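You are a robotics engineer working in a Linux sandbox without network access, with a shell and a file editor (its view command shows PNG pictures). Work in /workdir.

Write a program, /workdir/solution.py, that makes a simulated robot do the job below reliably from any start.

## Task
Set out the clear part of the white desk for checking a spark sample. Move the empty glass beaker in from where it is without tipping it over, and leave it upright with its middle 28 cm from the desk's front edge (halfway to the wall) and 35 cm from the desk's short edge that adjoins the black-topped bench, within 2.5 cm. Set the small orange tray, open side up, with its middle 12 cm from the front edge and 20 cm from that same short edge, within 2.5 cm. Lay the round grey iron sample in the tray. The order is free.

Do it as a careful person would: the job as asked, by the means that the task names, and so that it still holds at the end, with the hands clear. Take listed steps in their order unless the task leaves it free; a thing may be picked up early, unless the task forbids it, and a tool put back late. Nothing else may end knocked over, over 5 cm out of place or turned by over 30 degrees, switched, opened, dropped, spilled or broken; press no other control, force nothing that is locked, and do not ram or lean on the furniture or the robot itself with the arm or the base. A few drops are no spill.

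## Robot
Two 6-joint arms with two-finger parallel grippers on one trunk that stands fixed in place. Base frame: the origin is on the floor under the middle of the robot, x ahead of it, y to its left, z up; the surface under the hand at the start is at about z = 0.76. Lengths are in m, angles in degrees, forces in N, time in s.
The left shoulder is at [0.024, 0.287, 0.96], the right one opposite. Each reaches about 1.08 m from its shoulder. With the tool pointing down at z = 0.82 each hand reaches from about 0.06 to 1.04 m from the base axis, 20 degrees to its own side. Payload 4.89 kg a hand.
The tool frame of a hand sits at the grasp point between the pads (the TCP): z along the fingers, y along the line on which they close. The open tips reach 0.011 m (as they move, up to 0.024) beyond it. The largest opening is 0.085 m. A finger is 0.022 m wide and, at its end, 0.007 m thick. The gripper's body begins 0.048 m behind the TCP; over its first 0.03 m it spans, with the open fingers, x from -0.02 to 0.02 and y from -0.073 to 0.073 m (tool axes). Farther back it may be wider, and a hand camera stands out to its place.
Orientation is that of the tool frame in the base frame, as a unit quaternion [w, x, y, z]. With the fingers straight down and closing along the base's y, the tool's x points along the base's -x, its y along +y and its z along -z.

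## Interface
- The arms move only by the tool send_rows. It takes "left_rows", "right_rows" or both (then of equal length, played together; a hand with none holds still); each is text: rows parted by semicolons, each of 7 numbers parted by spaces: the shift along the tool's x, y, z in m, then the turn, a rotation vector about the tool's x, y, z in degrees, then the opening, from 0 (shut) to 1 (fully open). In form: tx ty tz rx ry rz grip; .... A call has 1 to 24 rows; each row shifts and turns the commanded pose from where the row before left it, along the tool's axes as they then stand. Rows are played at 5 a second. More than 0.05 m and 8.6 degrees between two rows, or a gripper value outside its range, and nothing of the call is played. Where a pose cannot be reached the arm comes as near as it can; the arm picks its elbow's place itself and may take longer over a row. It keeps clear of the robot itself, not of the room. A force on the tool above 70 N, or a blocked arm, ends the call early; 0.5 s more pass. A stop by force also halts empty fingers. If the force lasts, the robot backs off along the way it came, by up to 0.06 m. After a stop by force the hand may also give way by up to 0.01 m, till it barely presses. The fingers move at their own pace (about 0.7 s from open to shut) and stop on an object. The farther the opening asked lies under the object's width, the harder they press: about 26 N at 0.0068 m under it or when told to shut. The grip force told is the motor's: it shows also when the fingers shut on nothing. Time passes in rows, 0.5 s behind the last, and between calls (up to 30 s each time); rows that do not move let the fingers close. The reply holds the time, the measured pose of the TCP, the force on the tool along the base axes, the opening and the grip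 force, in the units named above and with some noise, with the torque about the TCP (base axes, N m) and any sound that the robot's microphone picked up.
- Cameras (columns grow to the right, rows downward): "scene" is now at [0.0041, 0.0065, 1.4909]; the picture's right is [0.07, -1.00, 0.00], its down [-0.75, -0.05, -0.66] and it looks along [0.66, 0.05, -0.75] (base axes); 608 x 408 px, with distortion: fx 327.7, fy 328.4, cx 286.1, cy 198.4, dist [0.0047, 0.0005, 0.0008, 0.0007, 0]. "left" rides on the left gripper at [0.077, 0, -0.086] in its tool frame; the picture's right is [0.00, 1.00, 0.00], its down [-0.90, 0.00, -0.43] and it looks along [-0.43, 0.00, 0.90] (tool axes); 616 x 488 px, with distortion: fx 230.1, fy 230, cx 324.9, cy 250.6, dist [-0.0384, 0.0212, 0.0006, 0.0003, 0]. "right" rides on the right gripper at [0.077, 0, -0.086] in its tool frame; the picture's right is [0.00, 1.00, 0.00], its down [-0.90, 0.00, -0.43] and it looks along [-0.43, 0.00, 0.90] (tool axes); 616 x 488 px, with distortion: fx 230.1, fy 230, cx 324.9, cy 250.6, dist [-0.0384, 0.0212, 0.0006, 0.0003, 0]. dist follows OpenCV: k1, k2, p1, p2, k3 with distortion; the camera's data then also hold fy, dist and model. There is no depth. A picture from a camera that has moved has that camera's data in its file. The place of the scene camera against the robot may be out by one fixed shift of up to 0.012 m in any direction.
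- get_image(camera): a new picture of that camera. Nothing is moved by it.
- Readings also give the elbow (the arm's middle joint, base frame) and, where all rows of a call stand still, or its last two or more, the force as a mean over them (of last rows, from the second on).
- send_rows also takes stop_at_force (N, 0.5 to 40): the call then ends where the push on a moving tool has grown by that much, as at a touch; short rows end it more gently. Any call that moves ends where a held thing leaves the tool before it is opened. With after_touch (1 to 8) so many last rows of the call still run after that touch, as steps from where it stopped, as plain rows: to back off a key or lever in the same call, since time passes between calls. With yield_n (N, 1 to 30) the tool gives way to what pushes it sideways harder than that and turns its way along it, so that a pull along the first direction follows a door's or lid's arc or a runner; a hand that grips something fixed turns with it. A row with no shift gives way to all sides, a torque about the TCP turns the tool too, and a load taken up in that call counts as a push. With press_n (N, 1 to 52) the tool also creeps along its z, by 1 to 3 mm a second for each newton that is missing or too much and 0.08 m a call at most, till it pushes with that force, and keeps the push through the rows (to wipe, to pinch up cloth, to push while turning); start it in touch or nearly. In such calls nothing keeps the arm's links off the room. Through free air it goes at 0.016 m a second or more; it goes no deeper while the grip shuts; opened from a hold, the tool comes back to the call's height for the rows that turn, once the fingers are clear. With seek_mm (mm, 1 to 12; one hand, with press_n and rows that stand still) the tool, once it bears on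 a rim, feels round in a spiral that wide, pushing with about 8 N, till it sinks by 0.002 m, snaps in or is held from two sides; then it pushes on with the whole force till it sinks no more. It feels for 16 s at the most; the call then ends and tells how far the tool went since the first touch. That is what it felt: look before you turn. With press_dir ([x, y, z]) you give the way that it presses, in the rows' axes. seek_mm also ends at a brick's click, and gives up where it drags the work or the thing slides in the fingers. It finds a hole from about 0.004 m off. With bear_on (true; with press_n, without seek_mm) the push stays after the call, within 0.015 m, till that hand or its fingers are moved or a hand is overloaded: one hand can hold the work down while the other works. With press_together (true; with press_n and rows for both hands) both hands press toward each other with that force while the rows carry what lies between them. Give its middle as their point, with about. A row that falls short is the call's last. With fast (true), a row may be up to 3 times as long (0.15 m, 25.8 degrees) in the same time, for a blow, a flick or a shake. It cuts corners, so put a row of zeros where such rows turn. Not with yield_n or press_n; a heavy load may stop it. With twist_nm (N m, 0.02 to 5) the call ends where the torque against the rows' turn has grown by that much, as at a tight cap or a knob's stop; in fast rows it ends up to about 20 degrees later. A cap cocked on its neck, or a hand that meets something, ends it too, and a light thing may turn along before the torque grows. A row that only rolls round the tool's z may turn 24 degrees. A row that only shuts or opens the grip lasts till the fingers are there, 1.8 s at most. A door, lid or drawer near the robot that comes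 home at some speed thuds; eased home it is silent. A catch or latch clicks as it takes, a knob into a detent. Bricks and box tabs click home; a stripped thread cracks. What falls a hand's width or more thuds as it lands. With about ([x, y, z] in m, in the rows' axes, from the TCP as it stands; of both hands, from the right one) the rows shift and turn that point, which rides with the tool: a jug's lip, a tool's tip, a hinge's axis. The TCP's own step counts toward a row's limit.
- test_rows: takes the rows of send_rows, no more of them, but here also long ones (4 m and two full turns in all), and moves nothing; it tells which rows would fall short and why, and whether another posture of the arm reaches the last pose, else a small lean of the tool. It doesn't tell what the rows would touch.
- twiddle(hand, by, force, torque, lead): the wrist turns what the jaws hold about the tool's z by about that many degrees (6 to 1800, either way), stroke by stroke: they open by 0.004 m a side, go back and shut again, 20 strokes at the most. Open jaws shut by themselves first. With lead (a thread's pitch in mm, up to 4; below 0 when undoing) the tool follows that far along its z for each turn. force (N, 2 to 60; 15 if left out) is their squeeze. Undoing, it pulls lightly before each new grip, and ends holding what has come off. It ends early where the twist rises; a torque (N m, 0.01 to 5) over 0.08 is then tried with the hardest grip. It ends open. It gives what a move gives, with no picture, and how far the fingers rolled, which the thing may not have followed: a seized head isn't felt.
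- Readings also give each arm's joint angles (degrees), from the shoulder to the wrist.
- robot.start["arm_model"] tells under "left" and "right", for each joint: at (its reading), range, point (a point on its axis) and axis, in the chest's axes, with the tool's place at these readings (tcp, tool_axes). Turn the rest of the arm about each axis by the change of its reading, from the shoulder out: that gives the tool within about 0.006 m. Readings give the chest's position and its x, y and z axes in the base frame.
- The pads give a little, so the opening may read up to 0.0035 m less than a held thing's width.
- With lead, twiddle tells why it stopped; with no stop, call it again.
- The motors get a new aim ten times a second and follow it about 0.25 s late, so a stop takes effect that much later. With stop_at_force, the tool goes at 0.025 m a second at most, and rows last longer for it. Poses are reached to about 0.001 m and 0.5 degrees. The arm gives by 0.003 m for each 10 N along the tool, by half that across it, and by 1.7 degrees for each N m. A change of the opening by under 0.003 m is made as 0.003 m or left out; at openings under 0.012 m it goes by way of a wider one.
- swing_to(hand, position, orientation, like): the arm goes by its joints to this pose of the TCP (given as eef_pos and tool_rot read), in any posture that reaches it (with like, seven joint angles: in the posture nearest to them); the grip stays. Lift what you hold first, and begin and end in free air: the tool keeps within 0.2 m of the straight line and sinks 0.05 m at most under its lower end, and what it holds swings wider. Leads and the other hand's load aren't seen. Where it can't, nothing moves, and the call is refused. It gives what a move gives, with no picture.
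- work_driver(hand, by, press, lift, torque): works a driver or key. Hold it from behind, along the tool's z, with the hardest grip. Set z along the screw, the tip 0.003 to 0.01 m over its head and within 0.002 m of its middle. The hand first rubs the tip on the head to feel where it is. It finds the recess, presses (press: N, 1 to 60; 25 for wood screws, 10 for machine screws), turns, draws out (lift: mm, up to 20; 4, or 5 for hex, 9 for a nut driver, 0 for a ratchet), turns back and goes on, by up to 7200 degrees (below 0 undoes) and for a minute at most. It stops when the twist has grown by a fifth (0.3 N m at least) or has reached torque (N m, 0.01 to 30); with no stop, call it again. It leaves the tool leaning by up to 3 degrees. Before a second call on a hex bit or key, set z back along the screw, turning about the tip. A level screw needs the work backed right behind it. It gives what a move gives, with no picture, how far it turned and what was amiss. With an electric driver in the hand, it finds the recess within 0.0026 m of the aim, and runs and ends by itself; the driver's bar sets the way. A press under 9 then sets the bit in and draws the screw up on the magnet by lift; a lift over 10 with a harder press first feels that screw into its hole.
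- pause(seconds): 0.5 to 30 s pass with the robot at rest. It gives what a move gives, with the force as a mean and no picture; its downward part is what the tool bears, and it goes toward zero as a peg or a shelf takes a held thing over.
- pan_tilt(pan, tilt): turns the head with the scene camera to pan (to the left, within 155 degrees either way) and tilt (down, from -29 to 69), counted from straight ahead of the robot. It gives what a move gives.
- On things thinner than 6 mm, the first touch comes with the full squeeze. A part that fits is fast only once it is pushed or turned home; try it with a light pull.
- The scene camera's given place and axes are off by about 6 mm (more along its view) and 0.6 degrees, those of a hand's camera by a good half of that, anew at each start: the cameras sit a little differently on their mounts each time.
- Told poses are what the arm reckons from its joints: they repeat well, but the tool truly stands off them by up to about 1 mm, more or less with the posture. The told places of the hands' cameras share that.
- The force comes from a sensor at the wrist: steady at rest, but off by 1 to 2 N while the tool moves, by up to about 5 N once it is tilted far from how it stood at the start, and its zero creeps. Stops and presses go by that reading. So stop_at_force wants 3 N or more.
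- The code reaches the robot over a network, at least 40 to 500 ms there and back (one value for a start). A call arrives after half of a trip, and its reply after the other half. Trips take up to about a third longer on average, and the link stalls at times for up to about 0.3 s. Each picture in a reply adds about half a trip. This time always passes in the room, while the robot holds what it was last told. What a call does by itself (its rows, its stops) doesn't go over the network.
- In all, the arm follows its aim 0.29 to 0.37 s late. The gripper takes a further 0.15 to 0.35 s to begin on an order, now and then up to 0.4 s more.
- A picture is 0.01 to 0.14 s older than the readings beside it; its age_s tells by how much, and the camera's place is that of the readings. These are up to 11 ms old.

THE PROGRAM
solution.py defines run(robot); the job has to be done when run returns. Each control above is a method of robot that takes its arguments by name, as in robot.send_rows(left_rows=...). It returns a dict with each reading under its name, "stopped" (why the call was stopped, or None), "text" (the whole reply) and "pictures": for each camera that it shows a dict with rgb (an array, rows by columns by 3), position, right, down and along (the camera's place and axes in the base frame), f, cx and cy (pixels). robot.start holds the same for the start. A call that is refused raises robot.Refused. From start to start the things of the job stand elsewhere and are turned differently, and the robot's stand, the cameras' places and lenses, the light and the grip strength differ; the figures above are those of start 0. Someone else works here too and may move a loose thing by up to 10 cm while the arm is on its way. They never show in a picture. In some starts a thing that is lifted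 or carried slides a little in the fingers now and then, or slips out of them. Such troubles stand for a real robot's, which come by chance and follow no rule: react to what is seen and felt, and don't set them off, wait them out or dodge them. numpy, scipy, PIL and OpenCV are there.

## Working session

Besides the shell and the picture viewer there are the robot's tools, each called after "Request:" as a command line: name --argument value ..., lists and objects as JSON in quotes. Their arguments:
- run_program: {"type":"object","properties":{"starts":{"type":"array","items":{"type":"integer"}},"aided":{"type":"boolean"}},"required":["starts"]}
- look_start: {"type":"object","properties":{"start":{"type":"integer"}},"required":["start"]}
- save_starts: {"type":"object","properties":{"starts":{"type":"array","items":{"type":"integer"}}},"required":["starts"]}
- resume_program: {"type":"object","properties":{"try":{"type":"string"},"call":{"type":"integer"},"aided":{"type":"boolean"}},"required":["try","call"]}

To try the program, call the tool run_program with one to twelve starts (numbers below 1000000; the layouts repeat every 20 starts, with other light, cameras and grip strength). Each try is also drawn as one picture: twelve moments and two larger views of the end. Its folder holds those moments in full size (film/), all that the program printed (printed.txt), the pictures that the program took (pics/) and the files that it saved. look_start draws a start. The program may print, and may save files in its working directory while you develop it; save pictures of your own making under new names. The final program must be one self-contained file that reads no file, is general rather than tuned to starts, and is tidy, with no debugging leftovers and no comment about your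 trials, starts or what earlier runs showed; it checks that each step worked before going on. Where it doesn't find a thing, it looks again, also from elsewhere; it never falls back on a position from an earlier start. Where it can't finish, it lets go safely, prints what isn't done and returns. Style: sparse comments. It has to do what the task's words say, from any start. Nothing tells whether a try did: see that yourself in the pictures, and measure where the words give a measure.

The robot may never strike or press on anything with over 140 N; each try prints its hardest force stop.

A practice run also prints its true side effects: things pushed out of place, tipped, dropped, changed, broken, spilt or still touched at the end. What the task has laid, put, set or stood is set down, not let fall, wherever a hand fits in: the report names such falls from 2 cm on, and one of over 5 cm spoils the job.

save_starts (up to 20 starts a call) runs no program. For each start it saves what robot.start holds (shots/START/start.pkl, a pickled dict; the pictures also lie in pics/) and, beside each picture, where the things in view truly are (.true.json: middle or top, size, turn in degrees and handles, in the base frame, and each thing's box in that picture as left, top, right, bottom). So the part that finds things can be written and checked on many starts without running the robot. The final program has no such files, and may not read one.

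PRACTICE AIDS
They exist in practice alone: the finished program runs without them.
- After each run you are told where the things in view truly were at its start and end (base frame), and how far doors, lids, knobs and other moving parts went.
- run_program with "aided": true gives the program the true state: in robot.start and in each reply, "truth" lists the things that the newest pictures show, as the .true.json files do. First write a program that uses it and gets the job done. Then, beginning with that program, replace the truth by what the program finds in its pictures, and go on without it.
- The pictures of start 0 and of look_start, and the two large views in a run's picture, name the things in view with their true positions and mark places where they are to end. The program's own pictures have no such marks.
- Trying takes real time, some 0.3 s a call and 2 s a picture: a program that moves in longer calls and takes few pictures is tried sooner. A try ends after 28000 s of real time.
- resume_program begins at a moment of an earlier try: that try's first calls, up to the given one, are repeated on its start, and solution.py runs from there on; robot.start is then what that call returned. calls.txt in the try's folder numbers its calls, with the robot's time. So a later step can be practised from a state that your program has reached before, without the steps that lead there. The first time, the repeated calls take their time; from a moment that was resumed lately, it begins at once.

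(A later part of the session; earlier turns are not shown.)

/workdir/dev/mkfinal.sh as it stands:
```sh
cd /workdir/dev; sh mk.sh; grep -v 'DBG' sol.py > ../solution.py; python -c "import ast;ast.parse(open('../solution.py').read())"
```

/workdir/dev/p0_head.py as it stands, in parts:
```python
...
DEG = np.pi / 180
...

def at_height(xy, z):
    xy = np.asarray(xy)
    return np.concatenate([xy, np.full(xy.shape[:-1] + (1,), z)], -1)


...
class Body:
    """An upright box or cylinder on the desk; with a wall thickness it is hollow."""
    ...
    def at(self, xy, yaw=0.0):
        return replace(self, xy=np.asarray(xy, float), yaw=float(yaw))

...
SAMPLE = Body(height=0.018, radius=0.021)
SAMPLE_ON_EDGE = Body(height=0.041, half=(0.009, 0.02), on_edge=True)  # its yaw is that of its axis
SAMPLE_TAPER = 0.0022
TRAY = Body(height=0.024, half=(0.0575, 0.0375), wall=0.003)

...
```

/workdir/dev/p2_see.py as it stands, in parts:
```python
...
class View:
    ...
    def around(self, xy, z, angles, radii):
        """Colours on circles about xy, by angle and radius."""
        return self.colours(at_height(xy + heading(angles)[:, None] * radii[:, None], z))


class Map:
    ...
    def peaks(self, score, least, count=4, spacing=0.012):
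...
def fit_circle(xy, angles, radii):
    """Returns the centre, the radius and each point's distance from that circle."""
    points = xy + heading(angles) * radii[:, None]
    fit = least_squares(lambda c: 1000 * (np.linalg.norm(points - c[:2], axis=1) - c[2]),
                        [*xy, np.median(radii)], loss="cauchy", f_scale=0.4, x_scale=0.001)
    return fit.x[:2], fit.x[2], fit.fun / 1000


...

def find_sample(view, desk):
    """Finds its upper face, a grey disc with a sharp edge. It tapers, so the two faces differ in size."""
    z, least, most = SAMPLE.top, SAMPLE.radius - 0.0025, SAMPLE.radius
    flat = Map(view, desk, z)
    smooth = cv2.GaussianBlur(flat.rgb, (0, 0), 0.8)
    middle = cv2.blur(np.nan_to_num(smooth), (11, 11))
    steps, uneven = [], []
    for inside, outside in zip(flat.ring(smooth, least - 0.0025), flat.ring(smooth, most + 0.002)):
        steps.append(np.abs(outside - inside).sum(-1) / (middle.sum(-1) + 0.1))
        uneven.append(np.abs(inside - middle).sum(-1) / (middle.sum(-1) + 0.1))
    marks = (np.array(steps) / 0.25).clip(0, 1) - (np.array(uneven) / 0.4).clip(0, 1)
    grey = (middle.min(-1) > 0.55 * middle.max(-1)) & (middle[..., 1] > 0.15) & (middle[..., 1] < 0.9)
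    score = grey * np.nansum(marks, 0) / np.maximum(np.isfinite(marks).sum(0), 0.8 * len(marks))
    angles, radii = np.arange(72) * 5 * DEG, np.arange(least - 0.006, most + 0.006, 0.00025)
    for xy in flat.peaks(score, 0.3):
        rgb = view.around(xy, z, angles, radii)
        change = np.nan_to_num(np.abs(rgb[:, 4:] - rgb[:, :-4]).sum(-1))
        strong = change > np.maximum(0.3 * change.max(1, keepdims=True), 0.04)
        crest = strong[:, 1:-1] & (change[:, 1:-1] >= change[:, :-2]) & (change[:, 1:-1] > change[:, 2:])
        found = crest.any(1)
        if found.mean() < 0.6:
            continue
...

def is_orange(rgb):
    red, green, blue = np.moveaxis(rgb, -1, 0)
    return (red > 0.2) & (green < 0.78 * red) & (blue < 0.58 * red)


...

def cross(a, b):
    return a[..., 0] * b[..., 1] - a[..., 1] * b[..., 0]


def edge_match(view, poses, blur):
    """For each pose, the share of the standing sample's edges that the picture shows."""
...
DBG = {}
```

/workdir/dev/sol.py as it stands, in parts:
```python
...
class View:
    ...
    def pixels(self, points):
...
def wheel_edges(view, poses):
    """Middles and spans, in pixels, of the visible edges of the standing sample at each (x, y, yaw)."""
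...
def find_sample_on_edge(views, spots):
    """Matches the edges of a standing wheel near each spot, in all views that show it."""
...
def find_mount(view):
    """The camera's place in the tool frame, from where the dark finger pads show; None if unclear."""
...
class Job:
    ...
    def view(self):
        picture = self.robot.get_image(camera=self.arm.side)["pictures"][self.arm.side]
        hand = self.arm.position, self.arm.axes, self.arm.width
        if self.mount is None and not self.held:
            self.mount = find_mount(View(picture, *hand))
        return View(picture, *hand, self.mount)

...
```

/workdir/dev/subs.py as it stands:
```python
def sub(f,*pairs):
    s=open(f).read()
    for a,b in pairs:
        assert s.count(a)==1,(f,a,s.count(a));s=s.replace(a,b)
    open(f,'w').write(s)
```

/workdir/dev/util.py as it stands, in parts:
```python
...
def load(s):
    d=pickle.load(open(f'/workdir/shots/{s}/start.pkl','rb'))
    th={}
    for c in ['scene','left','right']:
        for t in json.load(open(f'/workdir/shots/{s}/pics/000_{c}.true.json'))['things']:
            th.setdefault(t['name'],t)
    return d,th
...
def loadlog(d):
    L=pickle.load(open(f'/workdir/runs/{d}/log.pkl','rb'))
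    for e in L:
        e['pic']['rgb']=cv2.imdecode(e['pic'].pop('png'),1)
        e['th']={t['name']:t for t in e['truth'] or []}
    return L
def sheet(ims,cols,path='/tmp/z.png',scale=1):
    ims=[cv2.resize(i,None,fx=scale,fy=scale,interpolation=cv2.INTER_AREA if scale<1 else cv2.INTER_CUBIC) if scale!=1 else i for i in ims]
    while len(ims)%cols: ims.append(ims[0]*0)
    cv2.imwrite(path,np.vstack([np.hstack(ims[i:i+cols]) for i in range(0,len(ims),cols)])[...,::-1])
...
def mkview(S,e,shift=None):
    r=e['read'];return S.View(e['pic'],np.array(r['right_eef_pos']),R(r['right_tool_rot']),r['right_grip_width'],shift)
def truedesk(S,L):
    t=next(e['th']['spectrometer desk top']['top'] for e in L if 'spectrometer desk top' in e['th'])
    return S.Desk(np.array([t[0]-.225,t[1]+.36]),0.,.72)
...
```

```bash
cd /workdir/dev; cat /tmp/bash_jobs.1000/1538612e8576/stdout; cat > t_s3.py <<'E'
import pickle,numpy as np,collections
r=pickle.load(open('/tmp/s2.pkl','rb'))
def ev(it,n1,n2,k=2,show=False):
    C=collections.Counter()
    for e in r:
        hit=None
        for seq in e['c']:
            if len(seq)<=it: continue
            s=seq[it]
            if .0175<s[1]<.023 and s[k]>(n1 if s[1]>.01975 else n2): hit=s;break
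        t=e['t'];flat=t and (t[1]<15 or t[1]>165)
        if hit is not None:
            err=np.linalg.norm(hit[0]-t[0][:2]) if t else 1
            if flat and err<.005: C['ok']+=1
            elif e['b'] and np.linalg.norm(hit[0]-e['b'][:2])<.0355+.013: C['ghost']+=1
            else:
                C['edge' if t and not flat and err<.03 else 'false']+=1
                if show: print('  F',e['d'],e['n'],round(err,3),t and t[1],np.round(hit[1:],3))
        elif flat and e['vis']>.95:
            C['miss']+=1
            if show: print('  M',e['d'],e['n'],round(e['z'],3),t[1],[np.round(q[-1][1:],3) for q in e['c'] if q and np.linalg.norm(q[-1][0]-t[0][:2])<.005][:1])
    print(it,n1,n2,k,dict(C))
for it in range(3):
    for n in ((.55,.7),(.65,.7),(.7,.7),(.75,.75)): ev(it,*n)
    for n in ((.45,.45),(.5,.5),(.55,.55),(.6,.6)): ev(it,*n,3)
ev(0,.55,.7,show=True);ev(2,.7,.7,show=True)
E
python t_s3.py
```

```text
79
2268
0 0.55 0.7 2 {'ok': 1190, 'ghost': 14, 'miss': 42, 'false': 16, 'edge': 10}
0 0.65 0.7 2 {'ok': 1148, 'miss': 71, 'false': 16}
0 0.7 0.7 2 {'ok': 1115, 'miss': 84, 'false': 15}
0 0.75 0.75 2 {'ok': 1068, 'miss': 123, 'false': 14}
0 0.45 0.45 3 {'ok': 1189, 'ghost': 9, 'miss': 41, 'false': 19, 'edge': 3}
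0 0.5 0.5 3 {'miss': 64, 'ok': 1163, 'ghost': 2, 'false': 18, 'edge': 1}
0 0.55 0.55 3 {'miss': 86, 'ok': 1139, 'false': 17}
0 0.6 0.6 3 {'miss': 107, 'ok': 1106, 'false': 16}
1 0.55 0.7 2 {'ok': 1197, 'ghost': 8, 'miss': 27, 'false': 16, 'edge': 13}
1 0.65 0.7 2 {'ok': 1155, 'miss': 51, 'false': 16}
1 0.7 0.7 2 {'ok': 1122, 'miss': 70, 'false': 15}
1 0.75 0.75 2 {'ok': 1089, 'miss': 99, 'false': 15}
1 0.45 0.45 3 {'ok': 1194, 'ghost': 12, 'miss': 28, 'false': 19, 'edge': 3}
1 0.5 0.5 3 {'miss': 38, 'ok': 1183, 'false': 16, 'edge': 1}
1 0.55 0.55 3 {'miss': 55, 'ok': 1160, 'false': 16}
1 0.6 0.6 3 {'miss': 88, 'ok': 1113, 'false': 16}
2 0.55 0.7 2 {'ok': 1197, 'ghost': 6, 'miss': 27, 'false': 16, 'edge': 12}
2 0.65 0.7 2 {'ok': 1160, 'miss': 46, 'false': 16, 'edge': 1}
2 0.7 0.7 2 {'ok': 1124, 'miss': 69, 'false': 15}
2 0.75 0.75 2 {'ok': 1095, 'miss': 94, 'false': 15}
2 0.45 0.45 3 {'ok': 1192, 'ghost': 8, 'miss': 29, 'false': 19, 'edge': 5}
2 0.5 0.5 3 {'ok': 1177, 'miss': 40, 'false': 17, 'ghost': 1, 'edge': 1}
2 0.55 0.55 3 {'miss': 59, 'ok': 1155, 'false': 16}
2 0.6 0.6 3 {'miss': 85, 'ok': 1115, 'false': 16}
  M 006_start0 76 0.785 0 [array([0.021, 0.625, 0.556])]
  M 006_start1 57 0.786 0 []
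  F 006_start1 67 0.006 0 [0.022 0.958 0.917]
  F 007_start13 7 0.007 0 [0.02  0.903 0.75 ]
  M 007_start17 56 0.786 0 [array([0.021, 0.625, 0.569])]
  F 007_start3 67 0.005 0 [0.021 1.    0.972]
  F 007_start4 66 0.006 0 [0.022 0.958 0.903]
  F 007_start5 58 0.006 0 [0.021 1.    0.958]
  M 007_start7 49 0.786 0 [array([0.021, 0.75 , 0.75 ])]
  F 008_start10 69 0.006 0 [0.021 0.972 0.944]
  M 008_start11 54 0.786 0 [array([0.021, 0.611, 0.611])]
  M 008_start6 58 0.786 0 []
  M 009_start21 56 0.786 0 []
  M 009_start24 51 0.786 0 []
  M 009_start27 57 0.786 0 [array([0.021, 0.847, 0.792])]
  M 009_start38 55 0.786 0 [array([0.021, 0.472, 0.403])]
  M 010_start0 60 0.786 0 [array([0.021, 0.569, 0.542])]
  M 011_start12 39 0.806 0 [array([0.02 , 0.542, 0.347])]
  M 011_start2 23 0.805 0 [array([0.018, 0.333, 0.181])]
  M 012_start18 18 0.786 0 []
  M 012_start18 124 0.786 0 [array([0.021, 0.542, 0.514])]
  M 012_start3 18 0.786 0 [array([0.021, 0.792, 0.764])]
  F 013_start15 54 0.007 0 [0.022 0.667 0.653]
  F 013_start15 58 0.006 0 [0.022 1.    1.   ]
  F 013_start15 70 0.007 0 [0.022 0.708 0.694]
  M 013_start15 91 0.803 2 []
  M 013_start4 18 0.786 0 [array([0.018, 0.486, 0.264])]
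  M 013_start4 45 0.803 0 []
  M 013_start4 95 0.802 1 []
  F 013_start4 100 0.006 0 [0.022 0.972 0.917]
  M 015_start1 95 0.786 0 [array([0.021, 0.722, 0.722])]
  M 015_start9 111 0.786 0 [array([0.021, 0.542, 0.542])]
  M 015_start9 126 0.818 0 []
  M 015_start9 129 0.786 0 [array([0.021, 0.625, 0.625])]
  M 015_start9 146 0.786 0 [array([0.021, 0.736, 0.736])]
  M 015_start9 195 0.786 0 []
  M 016_start13 59 0.786 0 [array([0.021, 0.889, 0.889])]
  F 016_start13 70 0.006 180 [0.019 0.972 0.958]
  F 016_start19 53 0.008 0 [0.021 0.972 0.972]
  M 016_start19 61 0.786 0 []
  F 016_start5 68 0.006 0 [0.021 0.972 0.958]
  M 016_start5 79 0.803 1 []
  F 016_start5 84 0.006 0 [0.021 0.958 0.944]
  M 017_start1 61 0.786 0 [array([0.021, 0.764, 0.75 ])]
  F 017_start1 72 0.006 0 [0.022 0.986 0.958]
  M 017_start11 65 0.787 0 [array([0.019, 0.458, 0.264])]
  F 017_start11 87 0.006 180 [0.02 1.   1.  ]
  M 017_start11 91 0.803 180 []
  M 017_start19 52 0.786 0 []
  M 017_start7 73 0.785 0 [array([0.021, 0.792, 0.75 ])]
  M 020_start14 35 0.966 0 [array([0.02 , 0.681, 0.486])]
  M 020_start14 42 0.789 0 []
  F 020_start22 84 0.001 84 [0.022 0.625 0.444]
  F 020_start9 106 0.002 84 [0.021 0.583 0.375]
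  M 021_start0 120 0.786 0 [array([0.021, 0.653, 0.639])]
  F 021_start14 75 0.01 84 [0.021 0.569 0.403]
  F 021_start14 120 0.002 84 [0.021 0.569 0.403]
  F 021_start3 119 0.007 84 [0.021 0.569 0.514]
  F 021_start9 110 0.002 84 [0.02  0.556 0.347]
  M 022_start17 84 0.788 0 []
  M 022_start17 102 0.788 0 []
  F 022_start18 131 0.007 84 [0.021 0.583 0.389]
  M 022_start18 164 0.786 0 [array([0.021, 0.625, 0.625])]
  F 022_start7 139 0.004 84 [0.02  0.569 0.333]
  F 022_start7 165 0.001 84 [0.02  0.569 0.417]
  M 022_start7 187 0.818 180 [array([0.019, 0.861, 0.847])]
  F 022_start9 131 0.003 84 [0.02  0.625 0.458]
  M 022_start9 151 0.786 0 []
0 0.55 0.7 2 {'ok': 1190, 'ghost': 14, 'miss': 42, 'false': 16, 'edge': 10}
  M 006_start0 62 0.786 0 [array([0.021, 0.583, 0.542])]
  M 006_start0 76 0.785 0 [array([0.021, 0.625, 0.556])]
  M 006_start1 57 0.786 0 []
  F 006_start1 67 0.006 0 [0.022 0.972 0.944]
  F 007_start13 7 0.007 0 [0.02  0.889 0.736]
  F 007_start13 66 0.005 0 [0.021 0.972 0.958]
  M 007_start17 56 0.786 0 [array([0.021, 0.625, 0.569])]
  F 007_start3 67 0.005 0 [0.021 0.972 0.944]
  M 007_start4 56 0.786 0 [array([0.021, 0.583, 0.556])]
  F 007_start4 66 0.006 0 [0.022 0.958 0.931]
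  F 007_start5 58 0.006 0 [0.021 0.958 0.931]
  M 007_start9 49 0.785 0 [array([0.021, 0.639, 0.639])]
  F 008_start10 69 0.006 0 [0.022 0.958 0.958]
  M 008_start11 7 0.965 0 [array([0.021, 0.694, 0.542])]
  M 008_start11 54 0.786 0 [array([0.021, 0.611, 0.611])]
  M 008_start6 58 0.786 0 []
  M 008_start8 54 0.785 0 [array([0.021, 0.667, 0.639])]
  M 009_start21 56 0.786 0 []
  M 009_start24 51 0.786 0 []
  M 009_start38 55 0.786 0 [array([0.021, 0.472, 0.403])]
  M 010_start0 60 0.786 0 [array([0.021, 0.569, 0.542])]
  M 010_start11 7 0.965 0 [array([0.021, 0.667, 0.472])]
  M 010_start8 53 0.905 0 [array([0.021, 0.681, 0.542])]
  M 011_start12 39 0.806 0 [array([0.02 , 0.542, 0.347])]
  M 011_start2 23 0.805 0 [array([0.018, 0.333, 0.181])]
  M 012_start18 18 0.786 0 []
  M 012_start18 124 0.786 0 [array([0.021, 0.542, 0.514])]
  F 013_start15 58 0.006 0 [0.022 1.    0.986]
  M 013_start15 91 0.803 2 []
  M 013_start4 18 0.786 0 [array([0.018, 0.486, 0.264])]
  M 013_start4 32 0.966 0 [array([0.018, 0.569, 0.375])]
  M 013_start4 45 0.803 0 []
  M 013_start4 95 0.802 1 []
  F 013_start4 100 0.006 0 [0.022 0.972 0.917]
  M 015_start9 111 0.786 0 [array([0.021, 0.542, 0.542])]
  M 015_start9 126 0.818 0 []
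  M 015_start9 129 0.786 0 [array([0.021, 0.625, 0.625])]
  M 015_start9 162 0.786 0 [array([0.021, 0.681, 0.681])]
  M 015_start9 195 0.786 0 []
  F 016_start13 70 0.006 180 [0.02  0.972 0.944]
  F 016_start19 53 0.008 0 [0.021 0.972 0.972]
  M 016_start19 61 0.786 0 []
  F 016_start5 68 0.006 0 [0.021 1.    0.972]
  M 016_start5 79 0.803 1 []
  F 016_start5 84 0.006 0 [0.021 0.972 0.944]
  M 016_start8 57 0.786 0 [array([0.021, 0.611, 0.611])]
  F 017_start1 72 0.006 0 [0.021 1.    0.931]
  M 017_start11 65 0.787 0 [array([0.019, 0.458, 0.264])]
  F 017_start11 87 0.006 180 [0.02 1.   1.  ]
  M 017_start11 91 0.803 180 []
  M 017_start17 78 0.785 0 [array([0.021, 0.569, 0.528])]
  M 017_start17 96 0.786 0 [array([0.021, 0.653, 0.583])]
  M 017_start19 52 0.786 0 []
  M 017_start19 73 0.786 180 [array([0.019, 0.611, 0.597])]
  M 017_start7 92 0.786 0 [array([0.021, 0.542, 0.444])]
  M 020_start0 71 0.788 0 [array([0.021, 0.625, 0.542])]
  M 020_start11 7 0.965 0 [array([0.021, 0.694, 0.583])]
  M 020_start11 51 0.788 0 [array([0.021, 0.667, 0.556])]
  M 020_start11 69 0.788 0 [array([0.021, 0.667, 0.556])]
  M 020_start11 87 0.788 0 [array([0.021, 0.667, 0.583])]
  M 020_start14 35 0.966 0 [array([0.02 , 0.681, 0.486])]
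  M 020_start14 42 0.789 0 []
  M 020_start16 58 0.788 0 [array([0.021, 0.653, 0.528])]
  M 020_start22 59 0.788 0 [array([0.021, 0.653, 0.569])]
  M 020_start9 54 0.788 0 [array([0.021, 0.653, 0.556])]
  M 020_start9 68 0.788 0 [array([0.021, 0.639, 0.556])]
  M 021_start0 58 0.789 0 [array([0.021, 0.556, 0.431])]
  M 021_start0 120 0.786 0 [array([0.021, 0.653, 0.639])]
  M 021_start14 11 0.964 0 [array([0.02 , 0.667, 0.444])]
  M 021_start14 57 0.788 0 [array([0.02 , 0.653, 0.569])]
  M 021_start14 147 0.786 0 [array([0.021, 0.653, 0.625])]
  M 021_start9 58 0.788 0 [array([0.021, 0.694, 0.528])]
  M 022_start12 55 0.788 0 [array([0.021, 0.639, 0.528])]
  M 022_start12 130 0.786 0 [array([0.021, 0.653, 0.653])]
  M 022_start17 84 0.788 0 []
  M 022_start17 102 0.788 0 []
  M 022_start17 180 0.786 0 [array([0.021, 0.681, 0.653])]
  M 022_start18 56 0.788 0 [array([0.022, 0.569, 0.472])]
  M 022_start18 164 0.786 0 [array([0.021, 0.625, 0.625])]
  M 022_start7 54 0.788 0 [array([0.021, 0.583, 0.486])]
  M 022_start7 68 0.788 0 [array([0.021, 0.653, 0.528])]
  M 022_start7 82 0.788 0 [array([0.021, 0.611, 0.458])]
  M 022_start9 54 0.788 0 [array([0.021, 0.625, 0.542])]
  M 022_start9 151 0.786 0 []
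2 0.7 0.7 2 {'ok': 1124, 'miss': 69, 'false': 15}
```

```bash
cd /workdir/dev; sed -i 's/elif flat and e\[.vis.\]>.95:/elif flat and e["vis"]>.95 and e["z"]>.81:/; s/err<.005: C/err<.009: C/' t_s3.py; sed -i '$d' t_s3.py; echo "ev(1,.5,.5,3,show=True);ev(1,.47,.47,3,show=True);ev(0,.55,.7,show=True)" >> t_s3.py; python t_s3.py
```

```text
0 0.55 0.7 2 {'ok': 1206, 'ghost': 14, 'miss': 3, 'edge': 10}
0 0.65 0.7 2 {'ok': 1164, 'miss': 6}
0 0.7 0.7 2 {'ok': 1130, 'miss': 14}
0 0.75 0.75 2 {'ok': 1082, 'miss': 32}
0 0.45 0.45 3 {'ok': 1205, 'ghost': 9, 'miss': 4, 'false': 3, 'edge': 3}
0 0.5 0.5 3 {'miss': 16, 'ok': 1179, 'ghost': 2, 'false': 2, 'edge': 1}
0 0.55 0.55 3 {'miss': 26, 'ok': 1155, 'false': 1}
0 0.6 0.6 3 {'miss': 39, 'ok': 1122}
1 0.55 0.7 2 {'ok': 1213, 'ghost': 8, 'miss': 3, 'edge': 13}
1 0.65 0.7 2 {'ok': 1171, 'miss': 3}
1 0.7 0.7 2 {'ok': 1137, 'miss': 8}
1 0.75 0.75 2 {'ok': 1104, 'miss': 25}
1 0.45 0.45 3 {'ok': 1210, 'ghost': 12, 'false': 3, 'miss': 4, 'edge': 3}
1 0.5 0.5 3 {'miss': 11, 'ok': 1199, 'edge': 1}
1 0.55 0.55 3 {'miss': 19, 'ok': 1176}
1 0.6 0.6 3 {'miss': 33, 'ok': 1129}
2 0.55 0.7 2 {'ok': 1213, 'ghost': 6, 'miss': 2, 'edge': 12}
2 0.65 0.7 2 {'ok': 1176, 'miss': 2, 'edge': 1}
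2 0.7 0.7 2 {'ok': 1139, 'miss': 8}
2 0.75 0.75 2 {'ok': 1110, 'miss': 21}
2 0.45 0.45 3 {'ok': 1208, 'ghost': 8, 'false': 3, 'miss': 6, 'edge': 5}
2 0.5 0.5 3 {'ok': 1193, 'miss': 14, 'false': 1, 'ghost': 1, 'edge': 1}
2 0.55 0.55 3 {'miss': 22, 'ok': 1171}
2 0.6 0.6 3 {'miss': 35, 'ok': 1131}
  M 004_start0 4 1.02 0 [array([0.02 , 0.778, 0.542])]
  M 008_start14 5 0.965 0 [array([0.02 , 0.708, 0.472])]
  M 008_start14 9 0.965 0 [array([0.02 , 0.75 , 0.444])]
  M 008_start14 11 0.965 0 [array([0.02 , 0.722, 0.444])]
  M 013_start4 32 0.966 0 [array([0.018, 0.569, 0.375])]
  M 015_start9 126 0.818 0 []
  M 020_start14 9 0.964 0 [array([0.02 , 0.722, 0.486])]
  M 020_start14 35 0.966 0 [array([0.02 , 0.681, 0.486])]
  M 021_start14 5 0.965 0 [array([0.02 , 0.708, 0.472])]
  M 021_start14 9 0.966 0 [array([0.02 , 0.806, 0.528])]
  M 021_start14 11 0.964 0 [array([0.02 , 0.667, 0.444])]
  F 021_start3 119 0.007 84 [0.021 0.556 0.514]
1 0.5 0.5 3 {'miss': 11, 'ok': 1199, 'edge': 1}
  F 007_start13 43 0.02 0 [0.018 0.569 0.486]
  M 008_start14 9 0.965 0 [array([0.02 , 0.75 , 0.444])]
  M 008_start14 11 0.965 0 [array([0.02 , 0.722, 0.444])]
  M 013_start4 32 0.966 0 [array([0.018, 0.569, 0.375])]
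  M 015_start9 126 0.818 0 []
  F 016_start13 47 0.02 0 [0.018 0.528 0.486]
  M 021_start14 9 0.966 0 [array([0.02 , 0.806, 0.528])]
  F 021_start3 119 0.007 84 [0.021 0.556 0.514]
  F 022_start7 145 0.009 84 [0.02  0.542 0.472]
  F 022_start7 159 0.009 84 [0.02  0.569 0.472]
1 0.47 0.47 3 {'ok': 1209, 'false': 2, 'ghost': 8, 'miss': 5, 'edge': 3}
  M 015_start9 126 0.818 0 []
  M 020_start14 35 0.966 0 [array([0.02 , 0.681, 0.486])]
  F 020_start22 84 0.001 84 [0.022 0.625 0.444]
  F 020_start9 106 0.002 84 [0.021 0.583 0.375]
  F 021_start14 75 0.01 84 [0.021 0.569 0.403]
  F 021_start14 120 0.002 84 [0.021 0.569 0.403]
  F 021_start3 119 0.007 84 [0.021 0.569 0.514]
  F 021_start9 110 0.002 84 [0.02  0.556 0.347]
  F 022_start18 131 0.007 84 [0.021 0.583 0.389]
  F 022_start7 139 0.004 84 [0.02  0.569 0.333]
  F 022_start7 165 0.001 84 [0.02  0.569 0.417]
  M 022_start7 187 0.818 180 [array([0.019, 0.861, 0.847])]
  F 022_start9 131 0.003 84 [0.02  0.625 0.458]
0 0.55 0.7 2 {'ok': 1206, 'ghost': 14, 'miss': 3, 'edge': 10}
```

```bash
cd /workdir/dev; sed -i '/^for it in range(3)/,$d' t_s3.py; echo "ev(1,.65,.65,show=True);ev(1,.63,.63,show=True);ev(1,.65,.7,show=True);ev(2,.65,.65,show=True)" >> t_s3.py; python t_s3.py; cat subs.py mk.sh
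```

```text
  M 015_start9 126 0.818 0 []
1 0.65 0.65 2 {'ok': 1173, 'ghost': 2, 'miss': 1}
  M 015_start9 126 0.818 0 []
  F 021_start9 110 0.001 84 [0.021 0.639 0.375]
1 0.63 0.63 2 {'ok': 1179, 'ghost': 2, 'miss': 1, 'edge': 1}
  M 008_start14 11 0.965 0 [array([0.02 , 0.722, 0.444])]
  M 013_start4 32 0.966 0 [array([0.018, 0.569, 0.375])]
  M 015_start9 126 0.818 0 []
1 0.65 0.7 2 {'ok': 1171, 'miss': 3}
  M 013_start4 32 0.966 0 [array([0.018, 0.569, 0.375])]
  M 015_start9 126 0.818 0 []
  F 022_start9 131 0.002 84 [0.021 0.667 0.431]
2 0.65 0.65 2 {'ok': 1176, 'ghost': 1, 'miss': 2, 'edge': 1}
def sub(f,*pairs):
    s=open(f).read()
    for a,b in pairs:
        assert s.count(a)==1,(f,a,s.count(a));s=s.replace(a,b)
    open(f,'w').write(s)
cd /workdir/dev; cat p0_head.py p1_hand.py p2_see.py p2b_desk.py p3_plan.py p4_job.py > sol.py
```

```bash
cd /workdir/dev; python - <<'E'
from subs import sub
s=open('p2_see.py').read()
a=s.index("    angles, radii = np.arange(72) * 5 * DEG, np.arange(least - 0.006")
b=s.index("def is_orange")
s=s[:a]+'''    radii = np.arange(least - 0.006, most + 0.006, 0.00025)
    for xy in flat.peaks(score, 0.3):
        for _ in range(2):
            xy, size, share = trace_disc(view, xy, z, radii)
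        DBG['sample'] = (size, share, score.max())
        if least - 0.001 < size < most + 0.002 and share > 0.65:
            return SAMPLE.at(xy)
    return None


'''+s[b:]
s=s.replace('''def find_sample(view, desk):''','''def trace_disc(view, xy, z, radii):
    """Fits a circle to the first sharp edge outwards from xy; returns its centre, radius and share seen."""
    angles = np.arange(72) * 5 * DEG
    rgb = view.around(xy, z, angles, radii)
    change = np.nan_to_num(np.abs(rgb[:, 4:] - rgb[:, :-4]).sum(-1))
    strong = change > np.maximum(0.3 * change.max(1, keepdims=True), 0.04)
    crest = strong[:, 1:-1] & (change[:, 1:-1] >= change[:, :-2]) & (change[:, 1:-1] > change[:, 2:])
    found = crest.any(1)
    if found.mean() < 0.6:
        return xy, 0.0, 0.0
    centre, size, errors = fit_circle(xy, angles[found], radii[3:-3][crest.argmax(1)][found])
    return centre, size, (np.abs(errors) < 0.0013).sum() / len(angles)


def find_sample(view, desk):''')
c='''def cross(a, b):
    return a[..., 0] * b[..., 1] - a[..., 1] * b[..., 0]


'''
assert c in s
s=s.replace(c,'')
open('p2_see.py','w').write(s)
sub('p0_head.py',('def at_height(xy, z):',c+'def at_height(xy, z):'),
 ('''SAMPLE_ON_EDGE = Body(height=0.041, half=(0.009, 0.02), on_edge=True)  # its yaw is that of its axis
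SAMPLE_TAPER = 0.0022
''','''SAMPLE_ON_EDGE = Body(height=0.041, half=(0.009, 0.02), on_edge=True)  # its yaw is that of its axis
SAMPLE_TAPER = 0.0022  # by this much one face's radius is less than the other's
'''))
sub('p2_see.py',('Finds its upper face, a grey disc with a sharp edge. It tapers, so the two faces differ in size.','Finds its upper face, whichever that is: a grey disc with a sharp edge.'))
E
sh mk.sh; python crop.py 022_start7:145,147,185,187,197 022_start17:163,165,175,177,191,195; python t_s1.py | grep start; sh mkdev.sh 'edge in'
```

```text
022_start17 165 Body(height=0.018, half=(0.0, 0.0), radius=0.021, wall=0.0, on_edge=False, xy=array([ 0.63031989, -0.09240533]), yaw=0.0)
022_start7 187 Body(height=0.018, half=(0.0, 0.0), radius=0.021, wall=0.0, on_edge=False, xy=array([ 0.53134296, -0.09356992]), yaw=0.0)
```

Request:
run_program --starts '[1,8,13]' --aided true

```text
start 1: the program ran to its end; ended at 362 s after 191 calls; force stops 0; side effects: none; picture: runs/023_start1/film.png
truly, at the start (base frame, m): lab beaker middle [0.566, -0.256, 0.807], turned 15.0 degrees; spectrometer desk top top [0.72, -0.01, 0.76], turned -90.0 degrees; small sample tray middle [0.816, -0.131, 0.772], turned -90.0 degrees; spark sample middle [0.53, -0.17, 0.769], turned -176.0 degrees; bench cloth middle [0.513, 0.568, 0.901], its own corners [[0.4, 0.657, 0.901], [0.422, 0.461, 0.901], [0.619, 0.482, 0.901], [0.597, 0.678, 0.901]], 100% lying open; keyboard middle [0.66, -0.59, 0.773], turned -87.0 degrees
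truly, at the end (base frame, m): lab beaker middle [0.766, 0.0, 0.807], turned 15.0 degrees; spectrometer desk top top [0.72, -0.01, 0.76], turned -90.0 degrees; small sample tray middle [0.606, 0.152, 0.772], turned -91.0 degrees; spark sample middle [0.607, 0.152, 0.773], turned 154.0 degrees; bench cloth middle [0.513, 0.568, 0.901], its own corners [[0.4, 0.657, 0.901], [0.422, 0.461, 0.901], [0.619, 0.482, 0.901], [0.597, 0.678, 0.901]], 100% lying open; metallurgical microscope power switch middle [0.485, 0.75, 0.941], turned to -0.0 degrees (shut 0.0, open 24.0); metallurgical microscope photo button middle [0.485, 0.798, 0.946], slid to -0.0 (shut 0.0, open 0.004)
truly, parts that move: focus knob turns from 0 (shut) to 270 (open) degrees: 0 at the start, 0 to 0 on the way, 0 at the end; metallurgical microscope power switch turns from 0 (shut) to 24 (open) degrees: -0 at the start, -0 to -0 on the way, -0 at the end; metallurgical microscope photo button slides from 0 (shut) to 4 (open) mm: -0 at the start, -0 to -0 on the way, -0 at the end
Trying again: the tray is not where it was.
NOTE stood [0.599 0.16 ] axis -32 off tray -0.025
Trying again: forced on edge.
NOTE sample from [0.601 0.163] to [ 0.609 -0.098] yaw 60->60 tilt 0 w 0.018 merit -0.0257 cpu 1.7
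NOTE sample from [ 0.606 -0.098] to [ 0.609 -0.098] yaw -30->-30 tilt 35 w 0.042 merit 0.0165 cpu 0.2
Trying again: the sample is not where it was.
Trying again: the sample is not where it was.
NOTE sample from [ 0.605 -0.099] to [ 0.609 -0.098] yaw -30->-30 tilt 24 w 0.042 merit 0.0164 cpu 0.2
Trying again: the sample is not where it was.
Trying again: the sample is not where it was.
NOTE sample from [ 0.606 -0.098] to [ 0.609 -0.098] yaw -30->0 tilt -24 w 0.042 merit 0.0164 cpu 0.2
Done: beaker and tray stand at their places and the sample lies in the tray.

start 8: the program ran to its end; ended at 175 s after 72 calls; force stops 0; side effects: none; picture: runs/023_start8/film.png
truly, at the start (base frame, m): lab beaker middle [0.56, -0.27, 0.807], turned 51.0 degrees; spectrometer desk top top [0.72, -0.01, 0.76], turned -90.0 degrees; small sample tray middle [0.908, -0.135, 0.772], turned -90.0 degrees; spark sample middle [0.585, -0.101, 0.769], turned -96.0 degrees
truly, at the end (base frame, m): lab beaker middle [0.77, -0.003, 0.807], turned 51.0 degrees; spectrometer desk top top [0.72, -0.01, 0.76], turned -90.0 degrees; small sample tray middle [0.611, 0.148, 0.772], turned -89.0 degrees; spark sample middle [0.613, 0.147, 0.773], turned -96.0 degrees; bench cloth middle [0.513, 0.568, 0.901], its own corners [[0.4, 0.657, 0.901], [0.421, 0.461, 0.901], [0.619, 0.482, 0.901], [0.597, 0.678, 0.901]], 100% lying open
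NOTE no place
Done: beaker and tray stand at their places and the sample lies in the tray.

start 13: the program ran to its end; ended at 515 s after 231 calls; force stops 0; side effects: none; picture: runs/023_start13/film.png
truly, at the start (base frame, m): lab beaker middle [0.501, -0.233, 0.807], turned -135.0 degrees; spectrometer desk top top [0.67, -0.06, 0.76], turned -90.0 degrees; small sample tray middle [0.755, -0.189, 0.772], turned -90.0 degrees; spark sample middle [0.659, -0.256, 0.769], turned 28.0 degrees; keyboard middle [0.61, -0.64, 0.773], turned -87.0 degrees; bench cloth middle [0.463, 0.518, 0.901], its own corners [[0.35, 0.607, 0.901], [0.372, 0.411, 0.901], [0.569, 0.432, 0.901], [0.547, 0.628, 0.901]], 100% lying open
truly, at the end (base frame, m): lab beaker middle [0.72, -0.048, 0.807], turned -135.0 degrees; spectrometer desk top top [0.67, -0.06, 0.76], turned -90.0 degrees; small sample tray middle [0.558, 0.102, 0.772], turned -90.0 degrees; spark sample middle [0.559, 0.102, 0.773], turned 117.0 degrees; bench cloth middle [0.463, 0.518, 0.901], its own corners [[0.35, 0.607, 0.901], [0.372, 0.411, 0.901], [0.569, 0.432, 0.901], [0.547, 0.628, 0.901]], 100% lying open; focus knob middle [0.51, 0.66, 0.948], turned to 0.0 degrees (shut 0.0, open 270.0); metallurgical microscope power switch middle [0.435, 0.7, 0.941], turned to -0.0 degrees (shut 0.0, open 24.0); metallurgical microscope photo button middle [0.435, 0.748, 0.946], slid to -0.0 (shut 0.0, open 0.004)
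truly, parts that move: focus knob turns from 0 (shut) to 270 (open) degrees: 0 at the start, 0 to 0 on the way, 0 at the end; metallurgical microscope power switch turns from 0 (shut) to 24 (open) degrees: -0 at the start, -0 to -0 on the way, -0 at the end; objective turret turns from 0 (shut) to 120 (open) degrees: 0 at the start, 0 to 0 on the way, 0 at the end; dishes drawer slides from 0 (shut) to 440 (open) mm: 0 at the start, 0 to 0 on the way, 0 at the end; metallurgical microscope photo button slides from 0 (shut) to 4 (open) mm: -0 at the start, -0 to -0 on the way, -0 at the end
Trying again: the tray is not where it was.
Trying again: stopped in row 5 (right hand): the held thing left the tool; the commanded pose is now the measu
Trying again: stopped in row 17 (right hand): the held thing left the tool; the commanded pose is now the meas
Trying again: stopped in row 4 (right hand): the held thing left the tool; the commanded pose is now the measu
NOTE stood [0.547 0.1  ] axis -33 off tray -0.027
Trying again: forced on edge.
NOTE sample from [0.547 0.1  ] to [ 0.528 -0.089] yaw 56->56 tilt 0 w 0.018 merit -0.0257 cpu 1.6
NOTE sample from [ 0.523 -0.088] to [ 0.528 -0.089] yaw -34->-34 tilt 35 w 0.042 merit 0.0164 cpu 0.1
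Done: beaker and tray stand at their places and the sample lies in the tray.
```

```bash
cd /workdir; awk '/NOTE sample from \[ 0.606/{f=1} f' runs/023_start1/trace.txt | grep -v ' t=' | sed 's/beaker \[0.7.*tray/tray/' | cut -c1-200 | head -40
```

```text
NOTE sample from [ 0.606 -0.098] to [ 0.609 -0.098] yaw -30->-30 tilt 35 w 0.042 merit 0.0165 cpu 0.2
  #142 picture tray [0.606, 0.152, 0.772] -91.0 0 sample [0.606, -0.099, 0.78] 95.0 84
     seen beaker [0.7731 0.0014] 0 sample [ 0.6134 -0.1025] 0
Trying again: the sample is not where it was.
MOVE sample from [ 0.613 -0.103] to [0.606 0.154] yaw 0->-1 tilt 0 w 0.042 merit 0.0076 cpu 0.7
  #144 picture tray [0.606, 0.152, 0.772] -91.0 0 sample [0.606, -0.099, 0.78] 95.0 84
     seen tray [0.6081 0.1561] 90
Trying again: the sample is not where it was.
NOTE sample from [ 0.605 -0.099] to [ 0.609 -0.098] yaw -30->-30 tilt 24 w 0.042 merit 0.0164 cpu 0.2
  #146 picture tray [0.606, 0.152, 0.772] -91.0 0 sample [0.606, -0.099, 0.78] 95.0 84
     seen
  #148 picture tray [0.606, 0.152, 0.772] -91.0 0 sample [0.606, -0.099, 0.78] 95.0 84
     seen sample [ 0.6205 -0.1071] 0
Trying again: the sample is not where it was.
MOVE sample from [ 0.621 -0.107] to [0.606 0.154] yaw -15->-1 tilt 0 w 0.042 merit 0.0073 cpu 0.9
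  #151 picture tray [0.606, 0.152, 0.772] -91.0 0 sample [0.606, -0.099, 0.78] 95.0 84
     seen
Trying again: the sample is not where it was.
NOTE sample from [ 0.606 -0.098] to [ 0.609 -0.098] yaw -30->0 tilt -24 w 0.042 merit 0.0164 cpu 0.2
  #153 picture tray [0.606, 0.152, 0.772] -91.0 0 sample [0.606, -0.099, 0.78] 95.0 84
     seen tray [0.6084 0.1549] 90
  #155 picture tray [0.606, 0.152, 0.772] -91.0 0 sample [0.606, -0.099, 0.78] 95.0 84
     seen
  #158 picture tray [0.606, 0.152, 0.772] -91.0 0 sample [0.606, -0.099, 0.78] 95.0 84
     seen
  #162 picture tray [0.606, 0.152, 0.772] -91.0 0 sample [0.609, -0.099, 0.805] 124.0 84
     seen
  #169 picture tray [0.606, 0.152, 0.772] -91.0 0 sample [0.604, -0.099, 0.769] 170.0 0
     seen beaker [0.7684 0.0022] 0
  #171 picture tray [0.606, 0.152, 0.772] -91.0 0 sample [0.604, -0.099, 0.769] 170.0 0
     seen tray [0.6063 0.1533] 89 sample [ 0.6023 -0.0969] 0
MOVE sample from [ 0.602 -0.097] to [0.606 0.153] yaw 15->-1 tilt 0 w 0.042 merit 0.0073 cpu 0.7
  #173 picture tray [0.606, 0.152, 0.772] -91.0 0 sample [0.604, -0.099, 0.769] 170.0 0
     seen tray [0.608  0.1554] 89 sample [ 0.6046 -0.0979] 0
  #175 picture tray [0.606, 0.152, 0.772] -91.0 0 sample [0.604, -0.099, 0.769] 170.0 0
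     seen sample [ 0.6048 -0.0983] 0
  #178 picture tray [0.606, 0.152, 0.772] -91.0 0 sample [0.604, -0.099, 0.769] 170.0 0
     seen sample [ 0.605  -0.0981] 0
  #182 picture tray [0.606, 0.152, 0.772] -91.0 0 sample [0.607, 0.153, 0.81] 154.0 0
     seen tray [0.6072 0.1528] 89
```

```bash
cd /workdir/dev; cat > t_e5.py <<'E'
from util import *
import sol as S
d='023_start1';L=loadlog(d);desk=truedesk(S,L);m=next(m for m in (S.find_mount(mkview(S,e)) for e in L[:4]) if m is not None)
ims=[]
for n in (142,144,146,148,153,155):
    e=next(e for e in L if e['n']==n);v=mkview(S,e,m);S.DBG.clear()
    w=S.find_sample_on_edge([v],[np.array([.606,-.098])]);f=S.find_sample(v,desk)
    print(n,S.DBG['wheel'],S.DBG.get('sample'))
    mid,sp=S.wheel_edges(v,S.DBG['wheel'][0][0][None])
    c=v.pixels(np.array([.606,-.099,.78]));k=3
    x0,y0=(c-50).astype(int);im=cv2.resize(e['pic']['rgb'][y0:y0+100,x0:x0+100],None,fx=k,fy=k,interpolation=cv2.INTER_CUBIC)
    for p,s in zip(mid[0],sp[0]):
        if np.abs(s).sum()>0: cv2.circle(im,tuple(((p-(x0,y0)+.5)*k).astype(int).tolist()),1,(255,0,0),-1)
    ims.append(im)
sheet(ims,6)
E
python t_e5.py
```

```text
142 [(array([ 0.6092    , -0.1006    , -0.66322512]), np.float64(0.6341497665693587), array([ 0.606, -0.098]), 1)] (np.float64(0.021482213395471073), np.float64(0.5833333333333334), np.float64(0.5104959011077881))
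144 [(array([ 0.6053    , -0.0987    ,  2.61799388]), np.float64(0.7982445002936452), array([ 0.606, -0.098]), 1)] (np.float64(0.016610936791308997), np.float64(0.4166666666666667), np.float64(0.6611855030059814))
146 [(array([ 0.606     , -0.0973    ,  2.61799388]), np.float64(0.8056946658905073), array([ 0.606, -0.098]), 1)] (np.float64(0.014499034196939873), np.float64(0.4027777777777778), np.float64(0.5301351149876913))
148 [(array([ 0.614     , -0.1027    , -0.52359878]), np.float64(0.5838398318743449), array([ 0.606, -0.098]), 1)] (np.float64(0.022092422514399957), np.float64(0.6527777777777778), np.float64(0.6706924438476562))
153 [(array([ 0.6053    , -0.0987    ,  2.61799388]), np.float64(0.8480535003714859), array([ 0.606, -0.098]), 1)] (np.float64(0.016228672203259364), np.float64(0.5277777777777778), np.float64(0.4819567998250325))
155 [(array([ 0.606     , -0.0987    ,  2.61799388]), np.float64(0.7502573177025136), array([ 0.606, -0.098]), 1)] (np.float64(0.015937653908602262), np.float64(0.3611111111111111), np.float64(0.4630412658055623))
```

View /tmp/z.png

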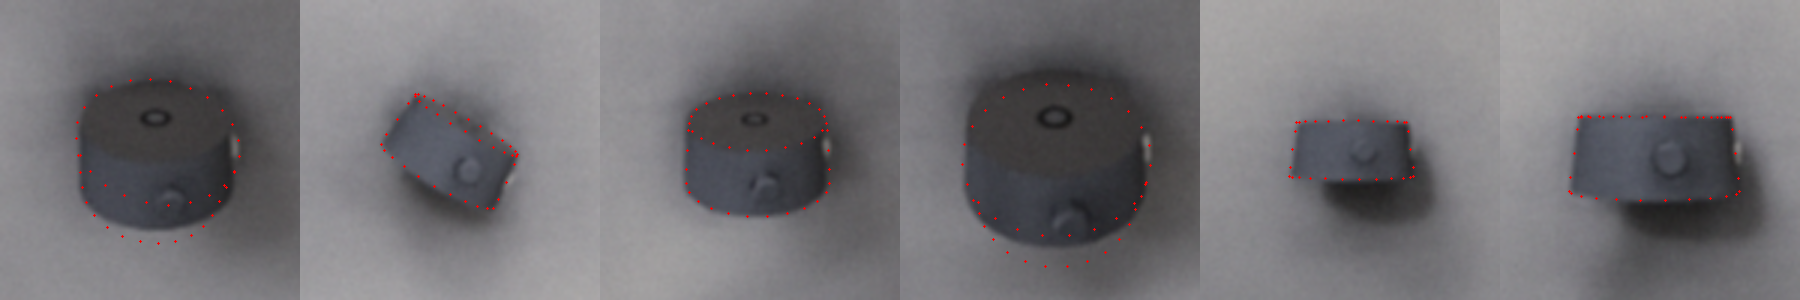

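```bash
cd /workdir; sh dev/mkfinal.sh; grep -c DBG solution.py; awk 'length>120{print FILENAME": "FNR": "length}' solution.py; python - <<'E'
import re,ast,collections
s=open('/workdir/solution.py').read()
print('triple blank', '\n\n\n\n' in s, 'ends', repr(s[-30:]), len(s.split('\n')))
t=ast.parse(s)
names=collections.Counter(re.findall(r'[A-Za-z_]\w*',s))
defs=[n.name for n in ast.walk(t) if isinstance(n,(ast.FunctionDef,ast.ClassDef))]+[n.id for n in ast.walk(t) if isinstance(n,ast.Name) and isinstance(n.ctx,ast.Store)]
print([d for d in set(defs) if names[d]<2])
# unused locals
for f in ast.walk(t):
    if isinstance(f,ast.FunctionDef):
        st={n.id for n in ast.walk(f) if isinstance(n,ast.Name) and isinstance(n.ctx,ast.Store)}|{a.arg for a in f.args.args}
        ld={n.id for n in ast.walk(f) if isinstance(n,ast.Name) and isinstance(n.ctx,ast.Load)}
        if st-ld-{'_'}: print(f.name,st-ld)
E
grep -n -B3 -A4 '^FINDERS' solution.py; grep -n '#' solution.py | cut -c1-150; python -m pyflakes solution.py 2>&1 | head
```

```text
0
triple blank False ends 'or name in job.undone) + ".")\n' 1062
[]
533-    return best
534-
535-
536:FINDERS = {"beaker": find_beaker, "tray": find_tray, "sample": find_sample}
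537-
538-
539-def find_mount(view):
540-    """The camera's place in the tool frame, from where the dark finger pads show; None if unclear."""
19:GOALS = {"beaker": (0.28, 0.35), "tray": (0.12, 0.20)}  # from the front edge, from the short edge
24:LOOK_Z = DESK_Z + 0.205  # any higher, and the wrist comes near the wall cabinet
113:SAMPLE_ON_EDGE = Body(height=0.041, half=(0.009, 0.02), on_edge=True)  # its yaw is that of its axis
114:SAMPLE_TAPER = 0.0022  # by this much one face's radius is less than the other's
142:        blocks = [((DESK_DEPTH, -1), (1, 2), 1.0),  # wall
143:                  ((-0.2, -1), (1, 0), 0.15),  # bench
144:                  ((0, end), (1, 2), 0.03),  # keyboard
145:                  ((0.65 * DESK_DEPTH, end + 0.04), (1, 2), 0.35)]  # screen behind it
150:# ---------------------------------------------------------------- the hand
298:# ---------------------------------------------------------------- seeing
605:# ---------------------------------------------------------------- planning
611:LIFTS = (0.025, 0.042, 0.12)  # over the desk, over the tray or keyboard, over the beaker
624:    release: "Grasp" = None  # the same hold, tilted so far that the thing comes to lie flat
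825:# ---------------------------------------------------------------- the job
831:                (0.20, 0.50, -70, 0), (0.20, 0.36, 70, 0), (0.24, 0.14, 0, 5)]  # place, yaw and tilt in degrees
876:            # From over the top, the desk's front face cannot be taken for a part of it.
988:            self.arm.feel_to(below, step=0.0025)  # a true touch stops it again at once
python3.13: No module named pyflakes
```

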